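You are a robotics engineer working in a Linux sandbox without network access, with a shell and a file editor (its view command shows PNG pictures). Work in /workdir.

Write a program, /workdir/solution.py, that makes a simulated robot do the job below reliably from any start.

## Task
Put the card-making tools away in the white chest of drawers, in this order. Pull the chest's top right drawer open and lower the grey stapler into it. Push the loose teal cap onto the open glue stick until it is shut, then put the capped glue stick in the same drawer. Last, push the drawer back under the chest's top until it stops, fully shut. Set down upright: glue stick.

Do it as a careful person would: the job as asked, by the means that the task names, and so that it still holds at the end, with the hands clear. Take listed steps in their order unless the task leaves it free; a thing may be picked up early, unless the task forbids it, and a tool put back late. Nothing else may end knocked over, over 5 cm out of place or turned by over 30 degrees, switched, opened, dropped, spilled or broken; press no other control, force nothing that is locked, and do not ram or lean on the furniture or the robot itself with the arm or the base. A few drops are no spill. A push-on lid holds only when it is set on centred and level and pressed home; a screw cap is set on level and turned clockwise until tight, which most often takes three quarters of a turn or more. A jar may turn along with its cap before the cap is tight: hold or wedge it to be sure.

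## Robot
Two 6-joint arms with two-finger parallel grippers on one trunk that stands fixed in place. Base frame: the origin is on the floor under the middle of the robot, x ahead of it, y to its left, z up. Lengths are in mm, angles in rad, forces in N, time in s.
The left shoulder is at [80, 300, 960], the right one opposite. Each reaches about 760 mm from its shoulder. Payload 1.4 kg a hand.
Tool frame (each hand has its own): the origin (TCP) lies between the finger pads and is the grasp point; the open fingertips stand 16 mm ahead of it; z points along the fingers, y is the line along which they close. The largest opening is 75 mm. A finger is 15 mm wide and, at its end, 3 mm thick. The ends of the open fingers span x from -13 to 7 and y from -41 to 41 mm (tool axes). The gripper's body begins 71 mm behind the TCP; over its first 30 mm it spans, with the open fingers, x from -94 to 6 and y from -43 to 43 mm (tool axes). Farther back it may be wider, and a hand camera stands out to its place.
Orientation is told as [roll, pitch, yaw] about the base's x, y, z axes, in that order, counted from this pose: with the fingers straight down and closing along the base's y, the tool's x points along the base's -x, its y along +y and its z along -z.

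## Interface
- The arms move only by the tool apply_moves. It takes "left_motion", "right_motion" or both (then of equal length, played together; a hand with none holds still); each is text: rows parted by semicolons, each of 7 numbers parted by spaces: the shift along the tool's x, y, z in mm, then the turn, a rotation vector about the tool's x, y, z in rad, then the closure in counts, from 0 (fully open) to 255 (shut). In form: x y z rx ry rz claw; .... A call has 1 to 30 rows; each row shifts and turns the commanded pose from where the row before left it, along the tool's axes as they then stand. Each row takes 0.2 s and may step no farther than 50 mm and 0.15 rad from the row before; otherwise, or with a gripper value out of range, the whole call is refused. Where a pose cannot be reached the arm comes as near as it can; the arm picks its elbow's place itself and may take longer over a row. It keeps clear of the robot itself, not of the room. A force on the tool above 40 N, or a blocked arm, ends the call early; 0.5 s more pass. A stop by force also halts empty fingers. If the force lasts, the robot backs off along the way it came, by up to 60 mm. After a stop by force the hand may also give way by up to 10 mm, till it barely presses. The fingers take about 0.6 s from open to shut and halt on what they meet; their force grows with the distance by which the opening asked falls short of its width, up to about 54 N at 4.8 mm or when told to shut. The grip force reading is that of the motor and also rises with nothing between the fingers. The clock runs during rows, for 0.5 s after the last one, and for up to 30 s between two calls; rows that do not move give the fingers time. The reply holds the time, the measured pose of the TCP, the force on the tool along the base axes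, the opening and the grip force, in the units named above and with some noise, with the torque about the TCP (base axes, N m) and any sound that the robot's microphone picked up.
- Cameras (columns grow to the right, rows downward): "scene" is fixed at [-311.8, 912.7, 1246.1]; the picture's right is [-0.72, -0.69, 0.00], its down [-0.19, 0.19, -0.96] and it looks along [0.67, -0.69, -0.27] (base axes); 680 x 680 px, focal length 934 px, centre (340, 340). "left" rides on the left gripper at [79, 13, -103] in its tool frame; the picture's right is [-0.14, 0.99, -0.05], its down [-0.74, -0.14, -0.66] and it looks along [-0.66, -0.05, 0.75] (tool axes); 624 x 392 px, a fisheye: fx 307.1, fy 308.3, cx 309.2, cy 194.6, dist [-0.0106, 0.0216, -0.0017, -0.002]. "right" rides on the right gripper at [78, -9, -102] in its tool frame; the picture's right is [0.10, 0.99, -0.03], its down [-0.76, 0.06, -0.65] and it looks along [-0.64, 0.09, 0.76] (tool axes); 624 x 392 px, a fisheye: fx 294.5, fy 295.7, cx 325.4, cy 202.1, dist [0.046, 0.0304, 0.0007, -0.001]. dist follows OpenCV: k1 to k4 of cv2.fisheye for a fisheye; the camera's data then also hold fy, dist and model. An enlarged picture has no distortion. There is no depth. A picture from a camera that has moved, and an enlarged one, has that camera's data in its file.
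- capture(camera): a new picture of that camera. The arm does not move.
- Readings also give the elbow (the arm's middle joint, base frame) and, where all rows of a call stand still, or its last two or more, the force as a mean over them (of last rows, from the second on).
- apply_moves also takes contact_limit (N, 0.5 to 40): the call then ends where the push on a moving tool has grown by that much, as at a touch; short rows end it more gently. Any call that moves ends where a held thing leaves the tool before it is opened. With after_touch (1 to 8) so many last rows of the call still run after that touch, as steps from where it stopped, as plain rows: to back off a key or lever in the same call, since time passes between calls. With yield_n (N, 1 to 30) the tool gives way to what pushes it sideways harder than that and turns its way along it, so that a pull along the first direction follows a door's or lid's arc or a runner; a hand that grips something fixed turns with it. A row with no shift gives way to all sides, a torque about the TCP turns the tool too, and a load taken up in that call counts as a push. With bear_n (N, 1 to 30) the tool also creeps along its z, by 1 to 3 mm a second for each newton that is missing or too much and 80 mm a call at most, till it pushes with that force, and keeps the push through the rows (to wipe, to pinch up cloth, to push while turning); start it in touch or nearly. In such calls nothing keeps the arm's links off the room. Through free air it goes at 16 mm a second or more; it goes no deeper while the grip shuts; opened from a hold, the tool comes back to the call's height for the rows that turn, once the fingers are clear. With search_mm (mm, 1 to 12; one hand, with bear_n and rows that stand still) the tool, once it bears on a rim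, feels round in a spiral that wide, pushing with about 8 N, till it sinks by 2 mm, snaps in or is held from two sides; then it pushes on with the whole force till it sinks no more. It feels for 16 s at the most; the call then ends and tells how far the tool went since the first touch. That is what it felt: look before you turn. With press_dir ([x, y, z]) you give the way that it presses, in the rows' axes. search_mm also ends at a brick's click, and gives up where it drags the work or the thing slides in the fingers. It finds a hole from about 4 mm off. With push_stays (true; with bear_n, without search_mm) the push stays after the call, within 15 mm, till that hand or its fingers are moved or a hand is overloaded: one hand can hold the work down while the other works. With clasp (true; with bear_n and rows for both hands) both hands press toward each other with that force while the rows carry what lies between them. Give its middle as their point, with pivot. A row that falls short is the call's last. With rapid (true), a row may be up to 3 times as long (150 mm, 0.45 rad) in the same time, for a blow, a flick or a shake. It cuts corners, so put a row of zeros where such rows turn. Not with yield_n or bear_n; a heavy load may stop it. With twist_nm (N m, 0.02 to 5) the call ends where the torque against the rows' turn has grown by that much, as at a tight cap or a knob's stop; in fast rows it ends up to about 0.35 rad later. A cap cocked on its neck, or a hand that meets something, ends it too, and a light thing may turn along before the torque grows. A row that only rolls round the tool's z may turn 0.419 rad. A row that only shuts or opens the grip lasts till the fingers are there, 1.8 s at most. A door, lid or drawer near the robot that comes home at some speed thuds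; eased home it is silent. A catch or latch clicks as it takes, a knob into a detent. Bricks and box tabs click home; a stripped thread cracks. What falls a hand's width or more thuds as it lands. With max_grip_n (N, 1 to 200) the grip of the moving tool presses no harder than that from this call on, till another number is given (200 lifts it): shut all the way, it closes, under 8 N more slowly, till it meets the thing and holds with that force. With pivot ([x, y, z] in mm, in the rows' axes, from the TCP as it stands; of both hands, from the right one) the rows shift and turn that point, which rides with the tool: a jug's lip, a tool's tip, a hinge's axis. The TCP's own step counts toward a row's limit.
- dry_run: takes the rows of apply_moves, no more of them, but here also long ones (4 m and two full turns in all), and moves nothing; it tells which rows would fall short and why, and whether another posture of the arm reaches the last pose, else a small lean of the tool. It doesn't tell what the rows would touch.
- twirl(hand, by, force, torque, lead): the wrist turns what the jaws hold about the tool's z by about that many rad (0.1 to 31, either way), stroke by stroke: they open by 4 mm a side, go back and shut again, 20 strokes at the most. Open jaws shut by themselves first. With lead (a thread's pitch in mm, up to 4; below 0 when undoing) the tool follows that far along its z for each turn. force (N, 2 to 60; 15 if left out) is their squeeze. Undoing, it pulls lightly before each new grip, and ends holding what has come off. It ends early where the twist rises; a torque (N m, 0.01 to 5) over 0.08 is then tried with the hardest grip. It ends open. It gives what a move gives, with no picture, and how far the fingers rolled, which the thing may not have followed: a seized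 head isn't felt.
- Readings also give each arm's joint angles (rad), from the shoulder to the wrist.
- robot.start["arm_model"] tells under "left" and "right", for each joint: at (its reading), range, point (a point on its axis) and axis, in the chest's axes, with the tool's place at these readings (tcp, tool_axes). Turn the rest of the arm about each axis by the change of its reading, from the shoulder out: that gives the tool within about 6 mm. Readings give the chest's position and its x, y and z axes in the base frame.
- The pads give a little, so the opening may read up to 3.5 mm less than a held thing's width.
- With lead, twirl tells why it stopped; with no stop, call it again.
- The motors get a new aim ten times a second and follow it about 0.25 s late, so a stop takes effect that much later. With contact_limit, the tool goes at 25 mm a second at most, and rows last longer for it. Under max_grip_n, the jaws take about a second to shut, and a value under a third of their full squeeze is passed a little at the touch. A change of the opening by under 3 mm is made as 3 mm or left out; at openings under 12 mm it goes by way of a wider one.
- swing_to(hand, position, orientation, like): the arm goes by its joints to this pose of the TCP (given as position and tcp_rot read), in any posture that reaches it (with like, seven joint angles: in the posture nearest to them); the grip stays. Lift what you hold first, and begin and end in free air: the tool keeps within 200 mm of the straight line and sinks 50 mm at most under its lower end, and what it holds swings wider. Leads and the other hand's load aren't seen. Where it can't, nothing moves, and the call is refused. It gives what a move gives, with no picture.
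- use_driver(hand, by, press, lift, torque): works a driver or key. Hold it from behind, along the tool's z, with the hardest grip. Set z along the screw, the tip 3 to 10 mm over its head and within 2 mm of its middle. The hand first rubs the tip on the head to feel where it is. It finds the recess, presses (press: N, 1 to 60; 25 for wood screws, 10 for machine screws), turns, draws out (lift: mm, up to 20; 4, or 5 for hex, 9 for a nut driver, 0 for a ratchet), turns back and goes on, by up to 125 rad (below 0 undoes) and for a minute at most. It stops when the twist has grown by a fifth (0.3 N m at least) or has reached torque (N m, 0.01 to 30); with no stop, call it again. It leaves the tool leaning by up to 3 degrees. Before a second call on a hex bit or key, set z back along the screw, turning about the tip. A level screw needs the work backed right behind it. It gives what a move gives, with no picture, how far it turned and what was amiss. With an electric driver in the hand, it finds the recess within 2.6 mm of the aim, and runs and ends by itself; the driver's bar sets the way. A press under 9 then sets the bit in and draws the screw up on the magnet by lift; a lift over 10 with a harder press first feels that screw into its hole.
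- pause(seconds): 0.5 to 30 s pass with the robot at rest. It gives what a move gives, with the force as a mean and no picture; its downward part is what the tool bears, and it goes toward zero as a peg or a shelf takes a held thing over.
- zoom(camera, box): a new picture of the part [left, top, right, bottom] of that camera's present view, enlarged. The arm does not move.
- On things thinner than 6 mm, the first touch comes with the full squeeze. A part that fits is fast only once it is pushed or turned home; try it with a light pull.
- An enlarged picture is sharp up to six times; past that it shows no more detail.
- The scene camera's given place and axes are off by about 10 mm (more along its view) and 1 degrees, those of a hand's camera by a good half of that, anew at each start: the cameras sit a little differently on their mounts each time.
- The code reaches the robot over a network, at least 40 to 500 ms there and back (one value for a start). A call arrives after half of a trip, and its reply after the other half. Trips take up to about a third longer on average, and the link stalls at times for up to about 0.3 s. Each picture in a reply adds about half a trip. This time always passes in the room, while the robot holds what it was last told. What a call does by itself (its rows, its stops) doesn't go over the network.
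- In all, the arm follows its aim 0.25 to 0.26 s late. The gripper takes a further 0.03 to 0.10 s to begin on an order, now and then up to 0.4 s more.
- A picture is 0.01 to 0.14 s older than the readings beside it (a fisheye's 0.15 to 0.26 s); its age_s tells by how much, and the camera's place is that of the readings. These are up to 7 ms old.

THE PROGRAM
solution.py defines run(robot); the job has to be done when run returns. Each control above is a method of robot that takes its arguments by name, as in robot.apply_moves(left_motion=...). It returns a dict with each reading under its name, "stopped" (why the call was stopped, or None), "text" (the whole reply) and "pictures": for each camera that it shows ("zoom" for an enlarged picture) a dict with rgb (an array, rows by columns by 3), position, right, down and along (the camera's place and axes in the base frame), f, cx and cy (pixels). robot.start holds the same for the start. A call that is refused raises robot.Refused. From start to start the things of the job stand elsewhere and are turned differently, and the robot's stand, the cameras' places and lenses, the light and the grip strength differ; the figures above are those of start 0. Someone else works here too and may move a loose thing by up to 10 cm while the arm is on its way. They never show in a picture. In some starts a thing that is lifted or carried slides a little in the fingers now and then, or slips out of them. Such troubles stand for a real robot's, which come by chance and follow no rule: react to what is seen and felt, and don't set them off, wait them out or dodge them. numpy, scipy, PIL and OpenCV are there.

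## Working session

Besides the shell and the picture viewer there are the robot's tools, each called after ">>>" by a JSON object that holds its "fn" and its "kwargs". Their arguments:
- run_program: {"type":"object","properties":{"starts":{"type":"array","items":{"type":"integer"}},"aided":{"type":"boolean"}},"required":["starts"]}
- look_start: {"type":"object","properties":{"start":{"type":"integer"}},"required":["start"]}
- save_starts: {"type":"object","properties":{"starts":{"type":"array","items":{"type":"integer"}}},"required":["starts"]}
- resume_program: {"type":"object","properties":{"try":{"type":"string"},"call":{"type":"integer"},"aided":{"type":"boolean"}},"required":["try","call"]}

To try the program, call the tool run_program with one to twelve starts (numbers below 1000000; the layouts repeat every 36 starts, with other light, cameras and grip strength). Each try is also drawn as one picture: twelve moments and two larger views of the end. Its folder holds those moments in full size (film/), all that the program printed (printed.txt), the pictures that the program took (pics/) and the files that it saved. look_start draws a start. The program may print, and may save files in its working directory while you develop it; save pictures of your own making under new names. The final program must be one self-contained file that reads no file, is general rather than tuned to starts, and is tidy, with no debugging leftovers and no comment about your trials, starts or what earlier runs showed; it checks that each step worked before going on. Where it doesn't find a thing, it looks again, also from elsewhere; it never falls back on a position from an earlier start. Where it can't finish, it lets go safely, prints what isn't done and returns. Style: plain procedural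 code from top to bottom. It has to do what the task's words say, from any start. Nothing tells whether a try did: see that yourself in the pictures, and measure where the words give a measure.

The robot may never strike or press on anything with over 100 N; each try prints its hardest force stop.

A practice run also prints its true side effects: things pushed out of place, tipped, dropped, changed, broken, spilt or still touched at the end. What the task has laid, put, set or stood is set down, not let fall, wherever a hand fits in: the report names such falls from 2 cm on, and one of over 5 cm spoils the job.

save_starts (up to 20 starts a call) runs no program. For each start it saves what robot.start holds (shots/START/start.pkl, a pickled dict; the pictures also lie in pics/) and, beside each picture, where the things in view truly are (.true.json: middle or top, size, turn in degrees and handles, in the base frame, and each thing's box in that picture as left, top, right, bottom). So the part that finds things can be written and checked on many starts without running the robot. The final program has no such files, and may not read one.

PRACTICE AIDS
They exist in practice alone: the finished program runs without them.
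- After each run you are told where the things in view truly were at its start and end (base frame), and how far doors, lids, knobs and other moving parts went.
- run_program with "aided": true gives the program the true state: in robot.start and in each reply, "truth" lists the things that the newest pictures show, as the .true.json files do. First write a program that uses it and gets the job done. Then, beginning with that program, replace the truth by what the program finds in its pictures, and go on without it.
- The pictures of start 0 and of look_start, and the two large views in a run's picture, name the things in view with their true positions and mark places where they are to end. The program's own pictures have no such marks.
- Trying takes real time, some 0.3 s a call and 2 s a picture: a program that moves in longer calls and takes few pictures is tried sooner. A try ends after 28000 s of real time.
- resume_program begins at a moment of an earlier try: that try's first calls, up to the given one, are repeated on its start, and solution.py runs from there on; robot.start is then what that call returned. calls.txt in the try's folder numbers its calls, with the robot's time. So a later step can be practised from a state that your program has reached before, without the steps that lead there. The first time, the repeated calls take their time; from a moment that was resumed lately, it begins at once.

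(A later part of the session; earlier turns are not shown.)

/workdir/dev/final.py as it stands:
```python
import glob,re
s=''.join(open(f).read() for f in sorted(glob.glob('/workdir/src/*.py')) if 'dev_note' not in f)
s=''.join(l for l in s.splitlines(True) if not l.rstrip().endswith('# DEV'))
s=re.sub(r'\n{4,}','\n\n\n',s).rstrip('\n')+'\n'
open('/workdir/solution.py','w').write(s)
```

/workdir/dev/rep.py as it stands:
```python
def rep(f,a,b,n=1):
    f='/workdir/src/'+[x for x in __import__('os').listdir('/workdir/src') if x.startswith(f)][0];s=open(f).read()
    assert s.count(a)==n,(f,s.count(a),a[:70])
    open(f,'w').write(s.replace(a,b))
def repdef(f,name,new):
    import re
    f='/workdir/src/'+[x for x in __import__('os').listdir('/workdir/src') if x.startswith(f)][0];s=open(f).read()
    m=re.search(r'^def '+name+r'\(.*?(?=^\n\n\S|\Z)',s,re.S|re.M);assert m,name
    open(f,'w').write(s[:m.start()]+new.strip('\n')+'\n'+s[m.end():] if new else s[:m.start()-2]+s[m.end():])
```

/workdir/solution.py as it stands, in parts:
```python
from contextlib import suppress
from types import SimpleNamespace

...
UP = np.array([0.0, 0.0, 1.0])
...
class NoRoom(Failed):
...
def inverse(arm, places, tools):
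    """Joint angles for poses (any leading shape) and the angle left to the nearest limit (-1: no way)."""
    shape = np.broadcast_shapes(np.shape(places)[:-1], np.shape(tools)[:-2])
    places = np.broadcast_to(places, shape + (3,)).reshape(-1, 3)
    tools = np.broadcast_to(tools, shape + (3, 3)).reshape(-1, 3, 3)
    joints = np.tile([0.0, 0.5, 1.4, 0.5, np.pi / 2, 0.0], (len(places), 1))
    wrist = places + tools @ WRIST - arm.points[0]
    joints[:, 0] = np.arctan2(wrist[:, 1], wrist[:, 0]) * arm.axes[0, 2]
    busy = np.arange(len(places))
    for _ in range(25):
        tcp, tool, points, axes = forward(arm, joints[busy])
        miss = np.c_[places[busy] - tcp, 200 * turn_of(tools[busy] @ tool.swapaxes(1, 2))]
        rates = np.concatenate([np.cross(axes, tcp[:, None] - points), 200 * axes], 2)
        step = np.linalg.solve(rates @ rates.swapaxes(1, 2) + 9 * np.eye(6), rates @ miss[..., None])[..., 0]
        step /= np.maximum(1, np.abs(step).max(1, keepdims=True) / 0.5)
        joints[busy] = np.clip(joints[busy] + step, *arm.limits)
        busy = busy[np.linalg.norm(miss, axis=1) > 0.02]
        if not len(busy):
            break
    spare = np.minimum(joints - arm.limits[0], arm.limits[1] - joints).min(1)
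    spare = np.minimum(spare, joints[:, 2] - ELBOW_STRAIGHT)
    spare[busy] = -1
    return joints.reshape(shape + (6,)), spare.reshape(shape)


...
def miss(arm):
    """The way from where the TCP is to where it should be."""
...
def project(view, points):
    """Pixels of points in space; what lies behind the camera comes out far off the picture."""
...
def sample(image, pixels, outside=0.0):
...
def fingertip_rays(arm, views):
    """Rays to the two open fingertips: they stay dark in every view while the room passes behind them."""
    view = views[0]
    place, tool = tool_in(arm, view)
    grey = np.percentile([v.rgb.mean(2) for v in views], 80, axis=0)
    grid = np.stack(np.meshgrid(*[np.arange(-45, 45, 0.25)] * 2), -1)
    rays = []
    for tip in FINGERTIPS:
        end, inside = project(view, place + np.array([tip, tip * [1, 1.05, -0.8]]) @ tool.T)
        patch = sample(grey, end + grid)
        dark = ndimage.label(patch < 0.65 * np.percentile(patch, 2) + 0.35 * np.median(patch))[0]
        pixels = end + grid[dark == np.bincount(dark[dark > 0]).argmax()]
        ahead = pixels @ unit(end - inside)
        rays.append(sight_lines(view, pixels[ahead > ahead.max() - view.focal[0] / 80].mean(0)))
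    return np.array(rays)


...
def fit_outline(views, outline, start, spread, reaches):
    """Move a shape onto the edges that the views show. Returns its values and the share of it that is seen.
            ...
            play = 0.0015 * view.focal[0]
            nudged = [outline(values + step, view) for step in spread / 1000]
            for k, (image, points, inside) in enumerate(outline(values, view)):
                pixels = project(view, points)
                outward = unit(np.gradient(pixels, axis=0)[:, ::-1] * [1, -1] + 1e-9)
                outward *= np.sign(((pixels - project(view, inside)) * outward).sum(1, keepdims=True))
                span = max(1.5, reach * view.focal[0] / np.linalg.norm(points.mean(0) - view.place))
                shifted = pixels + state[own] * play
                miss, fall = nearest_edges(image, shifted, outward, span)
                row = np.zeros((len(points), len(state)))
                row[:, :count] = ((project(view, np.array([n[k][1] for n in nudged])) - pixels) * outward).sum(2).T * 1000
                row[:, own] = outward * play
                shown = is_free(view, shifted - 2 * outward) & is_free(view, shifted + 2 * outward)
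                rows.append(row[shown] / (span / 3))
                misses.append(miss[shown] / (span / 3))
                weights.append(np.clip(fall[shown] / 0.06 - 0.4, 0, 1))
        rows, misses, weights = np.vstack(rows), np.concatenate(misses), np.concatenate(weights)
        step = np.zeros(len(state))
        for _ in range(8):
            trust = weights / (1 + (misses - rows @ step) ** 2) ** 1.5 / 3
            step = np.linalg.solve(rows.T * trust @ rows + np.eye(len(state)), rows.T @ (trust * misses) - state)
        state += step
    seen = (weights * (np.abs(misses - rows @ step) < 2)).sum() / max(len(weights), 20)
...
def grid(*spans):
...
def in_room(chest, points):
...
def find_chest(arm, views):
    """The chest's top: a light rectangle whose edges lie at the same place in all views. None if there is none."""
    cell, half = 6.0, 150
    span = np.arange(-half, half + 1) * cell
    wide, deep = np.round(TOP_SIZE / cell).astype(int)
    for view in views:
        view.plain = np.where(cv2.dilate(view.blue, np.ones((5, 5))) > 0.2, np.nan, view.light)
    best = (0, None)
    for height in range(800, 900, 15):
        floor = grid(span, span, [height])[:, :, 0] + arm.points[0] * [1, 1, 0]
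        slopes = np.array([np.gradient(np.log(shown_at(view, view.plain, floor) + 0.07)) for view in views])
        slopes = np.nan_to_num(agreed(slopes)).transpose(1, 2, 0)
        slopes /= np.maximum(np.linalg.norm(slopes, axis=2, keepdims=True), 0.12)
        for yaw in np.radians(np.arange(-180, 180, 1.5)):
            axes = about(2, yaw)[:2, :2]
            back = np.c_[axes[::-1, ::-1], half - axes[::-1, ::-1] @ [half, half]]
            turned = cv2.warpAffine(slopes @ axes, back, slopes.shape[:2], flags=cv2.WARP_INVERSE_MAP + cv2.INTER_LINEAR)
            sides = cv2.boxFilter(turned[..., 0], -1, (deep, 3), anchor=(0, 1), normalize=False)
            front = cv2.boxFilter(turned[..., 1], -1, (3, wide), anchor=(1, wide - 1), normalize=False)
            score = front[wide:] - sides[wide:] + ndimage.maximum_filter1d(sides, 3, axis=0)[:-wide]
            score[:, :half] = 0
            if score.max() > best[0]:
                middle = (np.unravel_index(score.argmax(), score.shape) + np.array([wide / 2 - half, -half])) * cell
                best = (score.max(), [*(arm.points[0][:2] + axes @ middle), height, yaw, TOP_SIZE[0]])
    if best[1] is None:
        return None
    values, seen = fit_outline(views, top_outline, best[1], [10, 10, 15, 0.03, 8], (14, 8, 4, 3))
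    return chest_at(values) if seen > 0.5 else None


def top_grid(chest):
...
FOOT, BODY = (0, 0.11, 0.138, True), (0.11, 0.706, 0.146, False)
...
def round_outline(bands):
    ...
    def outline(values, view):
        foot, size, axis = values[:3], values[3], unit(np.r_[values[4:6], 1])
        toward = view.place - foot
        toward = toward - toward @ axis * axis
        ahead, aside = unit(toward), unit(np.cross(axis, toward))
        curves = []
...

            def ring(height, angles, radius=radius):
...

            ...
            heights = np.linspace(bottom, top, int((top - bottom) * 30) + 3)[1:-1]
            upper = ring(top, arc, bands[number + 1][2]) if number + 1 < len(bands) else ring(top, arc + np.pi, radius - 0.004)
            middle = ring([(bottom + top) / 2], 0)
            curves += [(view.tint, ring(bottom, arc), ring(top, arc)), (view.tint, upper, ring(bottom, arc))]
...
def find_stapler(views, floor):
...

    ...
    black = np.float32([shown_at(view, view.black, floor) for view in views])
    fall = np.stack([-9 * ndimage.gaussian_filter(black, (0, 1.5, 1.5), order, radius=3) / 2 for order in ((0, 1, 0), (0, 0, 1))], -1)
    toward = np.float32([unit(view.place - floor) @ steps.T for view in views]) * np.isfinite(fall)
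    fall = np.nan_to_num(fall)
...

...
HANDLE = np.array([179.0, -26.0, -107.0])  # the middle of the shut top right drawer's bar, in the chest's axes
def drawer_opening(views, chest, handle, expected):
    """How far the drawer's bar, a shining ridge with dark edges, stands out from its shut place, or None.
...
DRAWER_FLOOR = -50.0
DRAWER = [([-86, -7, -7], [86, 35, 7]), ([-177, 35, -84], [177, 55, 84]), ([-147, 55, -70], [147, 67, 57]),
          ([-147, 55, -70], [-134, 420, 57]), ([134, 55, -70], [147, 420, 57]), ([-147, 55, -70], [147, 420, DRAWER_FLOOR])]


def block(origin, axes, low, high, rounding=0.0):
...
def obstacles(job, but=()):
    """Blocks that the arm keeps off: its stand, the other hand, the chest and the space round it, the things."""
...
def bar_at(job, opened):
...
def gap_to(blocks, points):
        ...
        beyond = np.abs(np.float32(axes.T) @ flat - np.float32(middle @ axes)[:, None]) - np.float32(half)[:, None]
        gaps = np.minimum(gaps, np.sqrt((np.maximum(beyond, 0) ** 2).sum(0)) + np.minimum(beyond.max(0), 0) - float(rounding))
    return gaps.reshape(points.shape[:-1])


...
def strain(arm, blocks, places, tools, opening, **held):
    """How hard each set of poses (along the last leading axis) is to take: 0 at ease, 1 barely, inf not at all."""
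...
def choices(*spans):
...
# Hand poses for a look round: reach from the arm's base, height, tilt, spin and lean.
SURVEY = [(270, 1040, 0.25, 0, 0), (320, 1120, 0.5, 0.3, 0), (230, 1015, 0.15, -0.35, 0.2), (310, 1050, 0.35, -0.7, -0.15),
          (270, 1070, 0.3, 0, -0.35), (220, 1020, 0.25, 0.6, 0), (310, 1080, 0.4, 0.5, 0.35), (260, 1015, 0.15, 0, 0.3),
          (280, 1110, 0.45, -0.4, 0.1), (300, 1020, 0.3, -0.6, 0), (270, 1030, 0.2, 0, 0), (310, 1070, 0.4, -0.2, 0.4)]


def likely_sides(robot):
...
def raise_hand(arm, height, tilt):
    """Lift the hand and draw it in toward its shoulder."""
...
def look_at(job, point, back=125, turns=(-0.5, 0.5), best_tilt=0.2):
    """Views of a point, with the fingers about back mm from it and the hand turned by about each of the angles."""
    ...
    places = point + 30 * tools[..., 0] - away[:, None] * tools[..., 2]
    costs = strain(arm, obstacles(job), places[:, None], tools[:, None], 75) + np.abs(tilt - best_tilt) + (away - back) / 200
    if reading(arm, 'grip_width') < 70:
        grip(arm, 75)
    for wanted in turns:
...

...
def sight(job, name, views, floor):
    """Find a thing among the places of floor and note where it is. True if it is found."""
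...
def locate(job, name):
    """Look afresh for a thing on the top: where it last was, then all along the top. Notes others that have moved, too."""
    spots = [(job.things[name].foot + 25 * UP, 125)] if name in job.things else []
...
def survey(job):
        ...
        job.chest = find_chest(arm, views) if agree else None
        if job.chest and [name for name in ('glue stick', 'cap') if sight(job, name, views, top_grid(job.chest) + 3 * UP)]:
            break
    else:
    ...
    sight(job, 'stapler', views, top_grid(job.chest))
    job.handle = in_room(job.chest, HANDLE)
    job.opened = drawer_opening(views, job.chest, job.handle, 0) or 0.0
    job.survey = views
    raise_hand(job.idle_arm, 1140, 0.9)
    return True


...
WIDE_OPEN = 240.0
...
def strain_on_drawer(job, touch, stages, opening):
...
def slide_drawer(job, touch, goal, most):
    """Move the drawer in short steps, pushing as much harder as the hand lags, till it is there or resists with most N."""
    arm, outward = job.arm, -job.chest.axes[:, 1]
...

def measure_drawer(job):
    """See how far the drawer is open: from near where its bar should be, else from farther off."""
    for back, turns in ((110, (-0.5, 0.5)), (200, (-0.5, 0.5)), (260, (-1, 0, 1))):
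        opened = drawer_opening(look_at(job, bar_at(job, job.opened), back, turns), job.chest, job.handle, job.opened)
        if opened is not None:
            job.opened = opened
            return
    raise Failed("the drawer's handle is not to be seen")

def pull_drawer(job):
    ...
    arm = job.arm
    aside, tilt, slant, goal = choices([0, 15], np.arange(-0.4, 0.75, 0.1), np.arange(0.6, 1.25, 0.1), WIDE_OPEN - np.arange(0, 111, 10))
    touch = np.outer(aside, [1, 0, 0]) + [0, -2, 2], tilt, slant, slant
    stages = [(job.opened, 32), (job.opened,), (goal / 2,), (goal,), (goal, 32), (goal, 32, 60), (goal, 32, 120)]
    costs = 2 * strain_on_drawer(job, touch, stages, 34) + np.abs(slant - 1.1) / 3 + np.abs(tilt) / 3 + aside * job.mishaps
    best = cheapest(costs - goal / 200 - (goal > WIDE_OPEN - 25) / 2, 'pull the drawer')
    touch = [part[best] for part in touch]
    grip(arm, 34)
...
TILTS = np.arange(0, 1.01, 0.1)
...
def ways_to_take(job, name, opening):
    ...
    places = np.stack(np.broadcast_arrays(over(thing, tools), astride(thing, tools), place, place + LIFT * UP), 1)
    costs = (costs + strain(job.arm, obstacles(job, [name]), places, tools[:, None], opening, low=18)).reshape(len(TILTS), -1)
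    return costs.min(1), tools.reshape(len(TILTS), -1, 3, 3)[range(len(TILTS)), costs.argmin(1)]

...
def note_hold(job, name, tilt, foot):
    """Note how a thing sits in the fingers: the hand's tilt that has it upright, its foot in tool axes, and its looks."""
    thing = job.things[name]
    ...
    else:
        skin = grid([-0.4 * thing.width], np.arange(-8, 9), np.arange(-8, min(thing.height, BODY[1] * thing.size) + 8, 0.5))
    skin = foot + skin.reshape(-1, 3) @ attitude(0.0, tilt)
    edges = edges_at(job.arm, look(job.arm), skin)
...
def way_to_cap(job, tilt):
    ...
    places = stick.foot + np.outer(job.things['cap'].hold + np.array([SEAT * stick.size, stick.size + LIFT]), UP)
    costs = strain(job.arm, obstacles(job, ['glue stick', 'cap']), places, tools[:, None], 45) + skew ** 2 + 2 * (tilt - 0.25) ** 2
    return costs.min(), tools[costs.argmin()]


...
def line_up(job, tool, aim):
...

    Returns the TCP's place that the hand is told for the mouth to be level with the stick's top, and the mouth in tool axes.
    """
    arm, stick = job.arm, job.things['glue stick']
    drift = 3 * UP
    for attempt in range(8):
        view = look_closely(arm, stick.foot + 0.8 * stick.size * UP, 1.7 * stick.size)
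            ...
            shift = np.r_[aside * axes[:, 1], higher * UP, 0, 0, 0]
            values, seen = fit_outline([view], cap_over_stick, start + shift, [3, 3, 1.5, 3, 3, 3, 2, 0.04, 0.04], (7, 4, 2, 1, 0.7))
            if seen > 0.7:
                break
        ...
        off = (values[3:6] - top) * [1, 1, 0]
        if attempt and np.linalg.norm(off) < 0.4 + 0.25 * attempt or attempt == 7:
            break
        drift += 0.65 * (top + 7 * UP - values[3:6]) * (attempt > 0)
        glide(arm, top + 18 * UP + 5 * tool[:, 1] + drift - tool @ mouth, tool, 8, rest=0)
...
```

```bash
cd /workdir && for d in runs/02[1-4]_start*; do [ -f $d/notes.txt ] && echo "${d##*start}: $(grep '^bar' $d/notes.txt | sed 's/bar//' | tr '\n' '|')"; done
```

```text
106:  0. 1.83 0.19| 231. 1.94 0.18| -1. 1.49 0.06|
107:  0.5 1.92 0.2| 235.5 1.97 0.35| -2.5 1.64 0.06|
109:  1. 1.84 0.12| 228. 1.86 0.5| -1. 1.98 0.27|
116:  0.5 1.84 0.17| 232. 1.79 0.27| -3. 1.62 0.15|
117:  0. 1.89 0.53| 233.5 1.91 0.4| -3. 1.9 0.17|
118:  1. 1.85 0.09| 222. 1.78 0.32| -1. 1.97 0.22|
119:  -0.5 1.92 0.44| 233.5 1.8 0.44| -4.5 1.91 0.37|
120:  1. 1.95 0.32| 170. 1.93 0.43| 209.5 1.88 0.26| 1. 1.95 0.65|
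121:  1.5 1.79 0.03| 231.5 1.9 0.33| -2. 1.94 0.17|
122:  -0.5 1.29 0.13| 227. 1.75 0.34| -6. 1.68 0.15|
123:  0.5 1.95 0.4| 0. 1.98 0.5| 2.5 1.97 0.48| 2. 1.97 0.5| 2. 1.98 0.45| 2. 1.98 0.47|
124:  0.5 1.88 0.24| 230. 1.86 0.47| -5. 1.76 0.19|
125:  0.5 1.91 0.37| 128. 1.97 0.22| 210.5 1.92 0.48| 0.5 1.95 0.57|
126:  1. 1.86 0.32| 216.5 1.93 0.17| 0.5 1.92 0.49|
127:  1. 1.83 0.23| 230. 1.89 0.3| -2.5 1.76 0.11|
128:  -0.5 1.96 0.33| -3.5 1.98 0.47| -1.5 1.99 0.48| -3.5 1.99 0.46| -3. 1.99 0.55| -3. 1.98 0.47|
129:  -1. 1.97 0.32| 214. 1.94 0.54|
130:  1. 1.91 0.16| 225. 1.91 0.48| 0. 1.99 0.25|
131:  0. 1.95 0.38| 174.5 1.95 0.3| 209.5 1.96 0.38| -1.5 1.96 0.54|
132:  0.5 1.82 0.16| 231.5 1.94 0.34| -3. 1.95 0.36|
123:  0. 1.94 0.39|
128:  0. 1.96 0.3|
123:  1. 1.94 0.44| 179.5 1.96 0.17| 208. 1.95 0.28| -1.5 1.97 0.5|
128:  0.5 1.95 0.29| 219.5 1.95 0.22| -1. 1.98 0.46|
129:  -0.5 1.97 0.32| 215.5 1.96 0.47| -2. 1.99 0.45|
133:  5. 1.77 0.12| 237.5 0.97 0.12| 0.5 1.93 0.36|
134:  0. 1.97 0.43| 221. 1.98 0.35| -2.5 1.97 0.66|
135:  0. 1.82 0.36| 231.5 1.7 0.35| -5.5 1.96 0.33|
136:  1. 1.97 0.31| 228.5 1.96 0.2| -1.5 1.97 0.66|
137:  3.5 1.88 0.13| 237.5 1.12 0.46| 0.5 1.98 0.37|
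138:  0. 1.83 0.19| 232. 1.9 0.28| 0.5 1.61 0.08|
139:  3. 1.88 0.28| 240. 0.51 0.16| 240. 0.89 0.18| 0. 1.95 0.6|
140:  0. 1.92 0.18| 229. 1.58 0.18| -3.5 1.82 0.08|
141:  0.5 1.68 0.11| 215.5 1.83 0.32| -1.5 1.85 0.12|
```

```bash
cd /workdir/dev && python - <<'EOF'
from rep import *
rep('e_',"""    job.handle = in_room(job.chest, HANDLE)
    job.opened = drawer_opening(views, job.chest, job.handle, 0) or 0.0
    job.survey = views
    raise_hand(job.idle_arm, 1140, 0.9)
    return True
""","""    job.survey, job.handle, job.opened = views, in_room(job.chest, HANDLE), 0.0
    raise_hand(job.idle_arm, 1140, 0.9)
    if not sight_bar(job, views):
        measure_drawer(job)
    return True
""")
rep('e_','''def measure_drawer(job):
    """See how far the drawer is open: from near where its bar should be, else from farther off."""
    for back, turns in ((110, (-0.5, 0.5)), (200, (-0.5, 0.5)), (260, (-1, 0, 1))):
        opened = drawer_opening(look_at(job, bar_at(job, job.opened), back, turns), job.chest, job.handle, job.opened)
        if opened is not None:
            job.opened = opened
            return
''','''def sight_bar(job, views):
    """Find the drawer's bar and note how far the drawer is open. True if it is found."""
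    opened = drawer_opening(views, job.chest, job.handle, job.opened)
    if opened is not None:
        job.opened = opened
    return opened is not None


def measure_drawer(job):
    """See how far the drawer is open: from near where its bar should be, else from farther off."""
    for back, turns in ((110, (-0.5, 0.5)), (200, (-0.5, 0.5)), (260, (-1, 0, 1))):
        if sight_bar(job, look_at(job, bar_at(job, job.opened), back, turns)):
            return
''')
# shadowed names
rep('a_',"""        miss = np.c_[places[busy] - tcp,""","""        error = np.c_[places[busy] - tcp,""")
rep('a_',"rates @ miss[..., None])","rates @ error[..., None])")
rep('a_',"busy[np.linalg.norm(miss, axis=1) > 0.02]","busy[np.linalg.norm(error, axis=1) > 0.02]")
rep('b_',"    grid = np.stack(np.meshgrid(*[np.arange(-45, 45, 0.25)] * 2), -1)","    window = grid(*[np.arange(-45, 45, 0.25)] * 2)")
rep('b_',"sample(grey, end + grid)","sample(grey, end + window)")
rep('b_',"end + grid[dark ==","end + window[dark ==")
rep('c_',"miss, fall = nearest_edges","off, fall = nearest_edges")
rep('c_',"misses.append(miss[shown]","misses.append(off[shown]")
rep('g_',"for attempt in range(8):","for number in range(8):")
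rep('g_',"if attempt and np.linalg.norm(off) < 0.4 + 0.25 * attempt or attempt == 7:","if number and np.linalg.norm(off) < 0.4 + 0.25 * number or number == 7:")
rep('g_',"* (attempt > 0)","* (number > 0)")
# long lines
rep('c_',"""                row[:, :count] = ((project(view, np.array([n[k][1] for n in nudged])) - pixels) * outward).sum(2).T * 1000
""","""                moves = project(view, np.array([curves[k][1] for curves in nudged])) - pixels
                row[:, :count] = (moves * outward).sum(2).T * 1000
""")
rep('c_',"""            turned = cv2.warpAffine(slopes @ axes, back, slopes.shape[:2], flags=cv2.WARP_INVERSE_MAP + cv2.INTER_LINEAR)
""","""            turned = cv2.warpAffine(slopes @ axes, back, slopes.shape[:2],
                                    flags=cv2.WARP_INVERSE_MAP + cv2.INTER_LINEAR)
""")
rep('c_',"""            upper = ring(top, arc, bands[number + 1][2]) if number + 1 < len(bands) else ring(top, arc + np.pi, radius - 0.004)
""","""            covered = number + 1 < len(bands)
            upper = ring(top, arc, bands[number + 1][2]) if covered else ring(top, arc + np.pi, radius - 0.004)
""")
rep('c_',"""    fall = np.stack([-9 * ndimage.gaussian_filter(black, (0, 1.5, 1.5), order, radius=3) / 2 for order in ((0, 1, 0), (0, 0, 1))], -1)
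""","""    fall = np.stack([-4.5 * ndimage.gaussian_filter(black, (0, 1.5, 1.5), order, radius=3)
                     for order in ((0, 1, 0), (0, 0, 1))], -1)
""")
rep('d_',"""          ([-147, 55, -70], [-134, 420, 57]), ([134, 55, -70], [147, 420, 57]), ([-147, 55, -70], [147, 420, DRAWER_FLOOR])]
""","""          ([-147, 55, -70], [-134, 420, 57]), ([134, 55, -70], [147, 420, 57]),
          ([-147, 55, -70], [147, 420, DRAWER_FLOOR])]
""")
rep('d_',"""        gaps = np.minimum(gaps, np.sqrt((np.maximum(beyond, 0) ** 2).sum(0)) + np.minimum(beyond.max(0), 0) - float(rounding))
""","""        outside, inside = np.sqrt((np.maximum(beyond, 0) ** 2).sum(0)), np.minimum(beyond.max(0), 0)
        gaps = np.minimum(gaps, outside + inside - float(rounding))
""")
rep('e_',"""SURVEY = [(270, 1040, 0.25, 0, 0), (320, 1120, 0.5, 0.3, 0), (230, 1015, 0.15, -0.35, 0.2), (310, 1050, 0.35, -0.7, -0.15),
          (270, 1070, 0.3, 0, -0.35), (220, 1020, 0.25, 0.6, 0), (310, 1080, 0.4, 0.5, 0.35), (260, 1015, 0.15, 0, 0.3),
          (280, 1110, 0.45, -0.4, 0.1), (300, 1020, 0.3, -0.6, 0), (270, 1030, 0.2, 0, 0), (310, 1070, 0.4, -0.2, 0.4)]
""","""SURVEY = [(270, 1040, 0.25, 0, 0), (320, 1120, 0.5, 0.3, 0), (230, 1015, 0.15, -0.35, 0.2),
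          (310, 1050, 0.35, -0.7, -0.15), (270, 1070, 0.3, 0, -0.35), (220, 1020, 0.25, 0.6, 0),
          (310, 1080, 0.4, 0.5, 0.35), (260, 1015, 0.15, 0, 0.3), (280, 1110, 0.45, -0.4, 0.1),
          (300, 1020, 0.3, -0.6, 0), (270, 1030, 0.2, 0, 0), (310, 1070, 0.4, -0.2, 0.4)]
""")
rep('e_',"""    costs = strain(arm, obstacles(job), places[:, None], tools[:, None], 75) + np.abs(tilt - best_tilt) + (away - back) / 200
""","""    costs = strain(arm, obstacles(job), places[:, None], tools[:, None], 75)
    costs += np.abs(tilt - best_tilt) + (away - back) / 200
""")
rep('e_','''"""Look afresh for a thing on the top: where it last was, then all along the top. Notes others that have moved, too."""''','''"""Look afresh for a thing: where it last was, then all along the top. Notes others that have moved, too."""''')
rep('e_',"""        if job.chest and [name for name in ('glue stick', 'cap') if sight(job, name, views, top_grid(job.chest) + 3 * UP)]:
""","""        if job.chest and sum(sight(job, name, views, top_grid(job.chest) + 3 * UP) for name in ('glue stick', 'cap')):
""")
rep('e_','''"""Move the drawer in short steps, pushing as much harder as the hand lags, till it is there or resists with most N."""''','''"""Move the drawer in short steps, pushing harder as the hand lags, till it is there or resists with most N."""''')
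rep('e_',"""    aside, tilt, slant, goal = choices([0, 15], np.arange(-0.4, 0.75, 0.1), np.arange(0.6, 1.25, 0.1), WIDE_OPEN - np.arange(0, 111, 10))
""","""    aside, tilt, slant, goal = choices([0, 15], np.arange(-0.4, 0.75, 0.1), np.arange(0.6, 1.25, 0.1),
                                       WIDE_OPEN - np.arange(0, 111, 10))
""")
rep('e_',"""    costs = 2 * strain_on_drawer(job, touch, stages, 34) + np.abs(slant - 1.1) / 3 + np.abs(tilt) / 3 + aside * job.mishaps
""","""    costs = 2 * strain_on_drawer(job, touch, stages, 34)
    costs += np.abs(slant - 1.1) / 3 + np.abs(tilt) / 3 + aside * job.mishaps
""")
rep('f_',"""    costs = (costs + strain(job.arm, obstacles(job, [name]), places, tools[:, None], opening, low=18)).reshape(len(TILTS), -1)
""","""    costs += strain(job.arm, obstacles(job, [name]), places, tools[:, None], opening, low=18)
    costs = costs.reshape(len(TILTS), -1)
""")
rep('f_','''"""Note how a thing sits in the fingers: the hand's tilt that has it upright, its foot in tool axes, and its looks."""''','''"""Note how a thing sits in the fingers: the hand's tilt that has it upright, its foot in tool axes, its looks."""''')
rep('f_',"""        skin = grid([-0.4 * thing.width], np.arange(-8, 9), np.arange(-8, min(thing.height, BODY[1] * thing.size) + 8, 0.5))
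""","""        height = min(thing.height, BODY[1] * thing.size)
        skin = grid([-0.4 * thing.width], np.arange(-8, 9), np.arange(-8, height + 8, 0.5))
""")
rep('g_',"""    costs = strain(job.arm, obstacles(job, ['glue stick', 'cap']), places, tools[:, None], 45) + skew ** 2 + 2 * (tilt - 0.25) ** 2
""","""    costs = strain(job.arm, obstacles(job, ['glue stick', 'cap']), places, tools[:, None], 45)
    costs += skew ** 2 + 2 * (tilt - 0.25) ** 2
""")
rep('g_',"""    Returns the TCP's place that the hand is told for the mouth to be level with the stick's top, and the mouth in tool axes.
""","""    Returns the TCP's goal at which the mouth is level with the stick's top, and the mouth in tool axes.
""")
rep('g_',"""            values, seen = fit_outline([view], cap_over_stick, start + shift, [3, 3, 1.5, 3, 3, 3, 2, 0.04, 0.04], (7, 4, 2, 1, 0.7))
""","""            values, seen = fit_outline([view], cap_over_stick, start + shift, spread, (7, 4, 2, 1, 0.7))
""")
rep('g_',"""    drift = 3 * UP
""","""    drift, spread = 3 * UP, [3, 3, 1.5, 3, 3, 3, 2, 0.04, 0.04]
""")
rep('a_',"""from contextlib import suppress
""",'''"""Put the stapler and the capped glue stick away in the chest's top right drawer.

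One arm does the job. It first calibrates its joints and its camera from a look round, and finds the chest and the
things in those pictures. Each step is then planned clear of the room, done, and checked by the camera.
Lengths are in mm, angles in rad, forces in N.
"""
from contextlib import suppress
''')
EOF
python final.py && cd .. && python -c "import solution" && python dev/unused.py; awk 'length>120 {print FILENAME":"FNR": "$0}' solution.py; sed -n 1,35p solution.py; tail -30 solution.py
```

```text
unused def run
attrs only stored set()
"""Put the stapler and the capped glue stick away in the chest's top right drawer.

One arm does the job. It first calibrates its joints and its camera from a look round, and finds the chest and the
things in those pictures. Each step is then planned clear of the room, done, and checked by the camera.
Lengths are in mm, angles in rad, forces in N.
"""
from contextlib import suppress
from types import SimpleNamespace

import cv2
import numpy as np
from scipy import ndimage
from scipy.optimize import least_squares
from scipy.sparse.csgraph import dijkstra
from scipy.spatial.transform import Rotation

UP = np.array([0.0, 0.0, 1.0])
DOWN = np.diag([-1.0, 1.0, -1.0])  # the tool's axes with the fingers straight down
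JOINTS = [0, 1, 3, 4, 5, 6]  # the readings that belong to real joints
WRIST = np.array([-44.0, 0.0, -166.0])  # where the last two joint axes meet, in tool axes
ELBOW_STRAIGHT = 0.35  # the elbow is kept bent by more than this


class Failed(Exception):
    """A step of the job could not be done."""


class NoRoom(Failed):
    """A move was not begun, because the arm can't make it safely."""


# ---------------------------------------------------------------- kinematics

def turn(vector):
    return Rotation.from_rotvec(np.reshape(vector, (-1, 3))).as_matrix().reshape(np.shape(vector) + (3,))
    """Do a step, anew after each mishap, till its check holds."""
    for job.mishaps in range(5):
        trouble = 'it did not come right'
        try:
            if step(job):
                return
        except (Failed, job.robot.Refused) as mishap:
            trouble = mishap
        try:
            let_go(job)
        except (Failed, job.robot.Refused) as mishap:
            trouble = mishap
    raise Failed(trouble)


def run(robot):
    arm, idle_arm = (new_arm(robot, side) for side in likely_sides(robot))
    job = SimpleNamespace(robot=robot, arm=arm, idle_arm=idle_arm, chest=None, things={}, held=None,
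                          on_top=['stapler', 'glue stick', 'cap'])
    steps = {'find the chest': survey, 'open the drawer': open_drawer, 'put the stapler in': stow_stapler,
             'cap the glue stick': cap_stick, 'put the glue stick in': stow_stick, 'shut the drawer': shut_drawer}
    for done, step in enumerate(steps.values()):
        try:
            attempt(job, step)
        except Failed as trouble:
            print(f"Not done: {', '.join(list(steps)[done:])} ({trouble}).")
            break
    if done:
        with suppress(Failed):
            attempt(job, draw_back)
```

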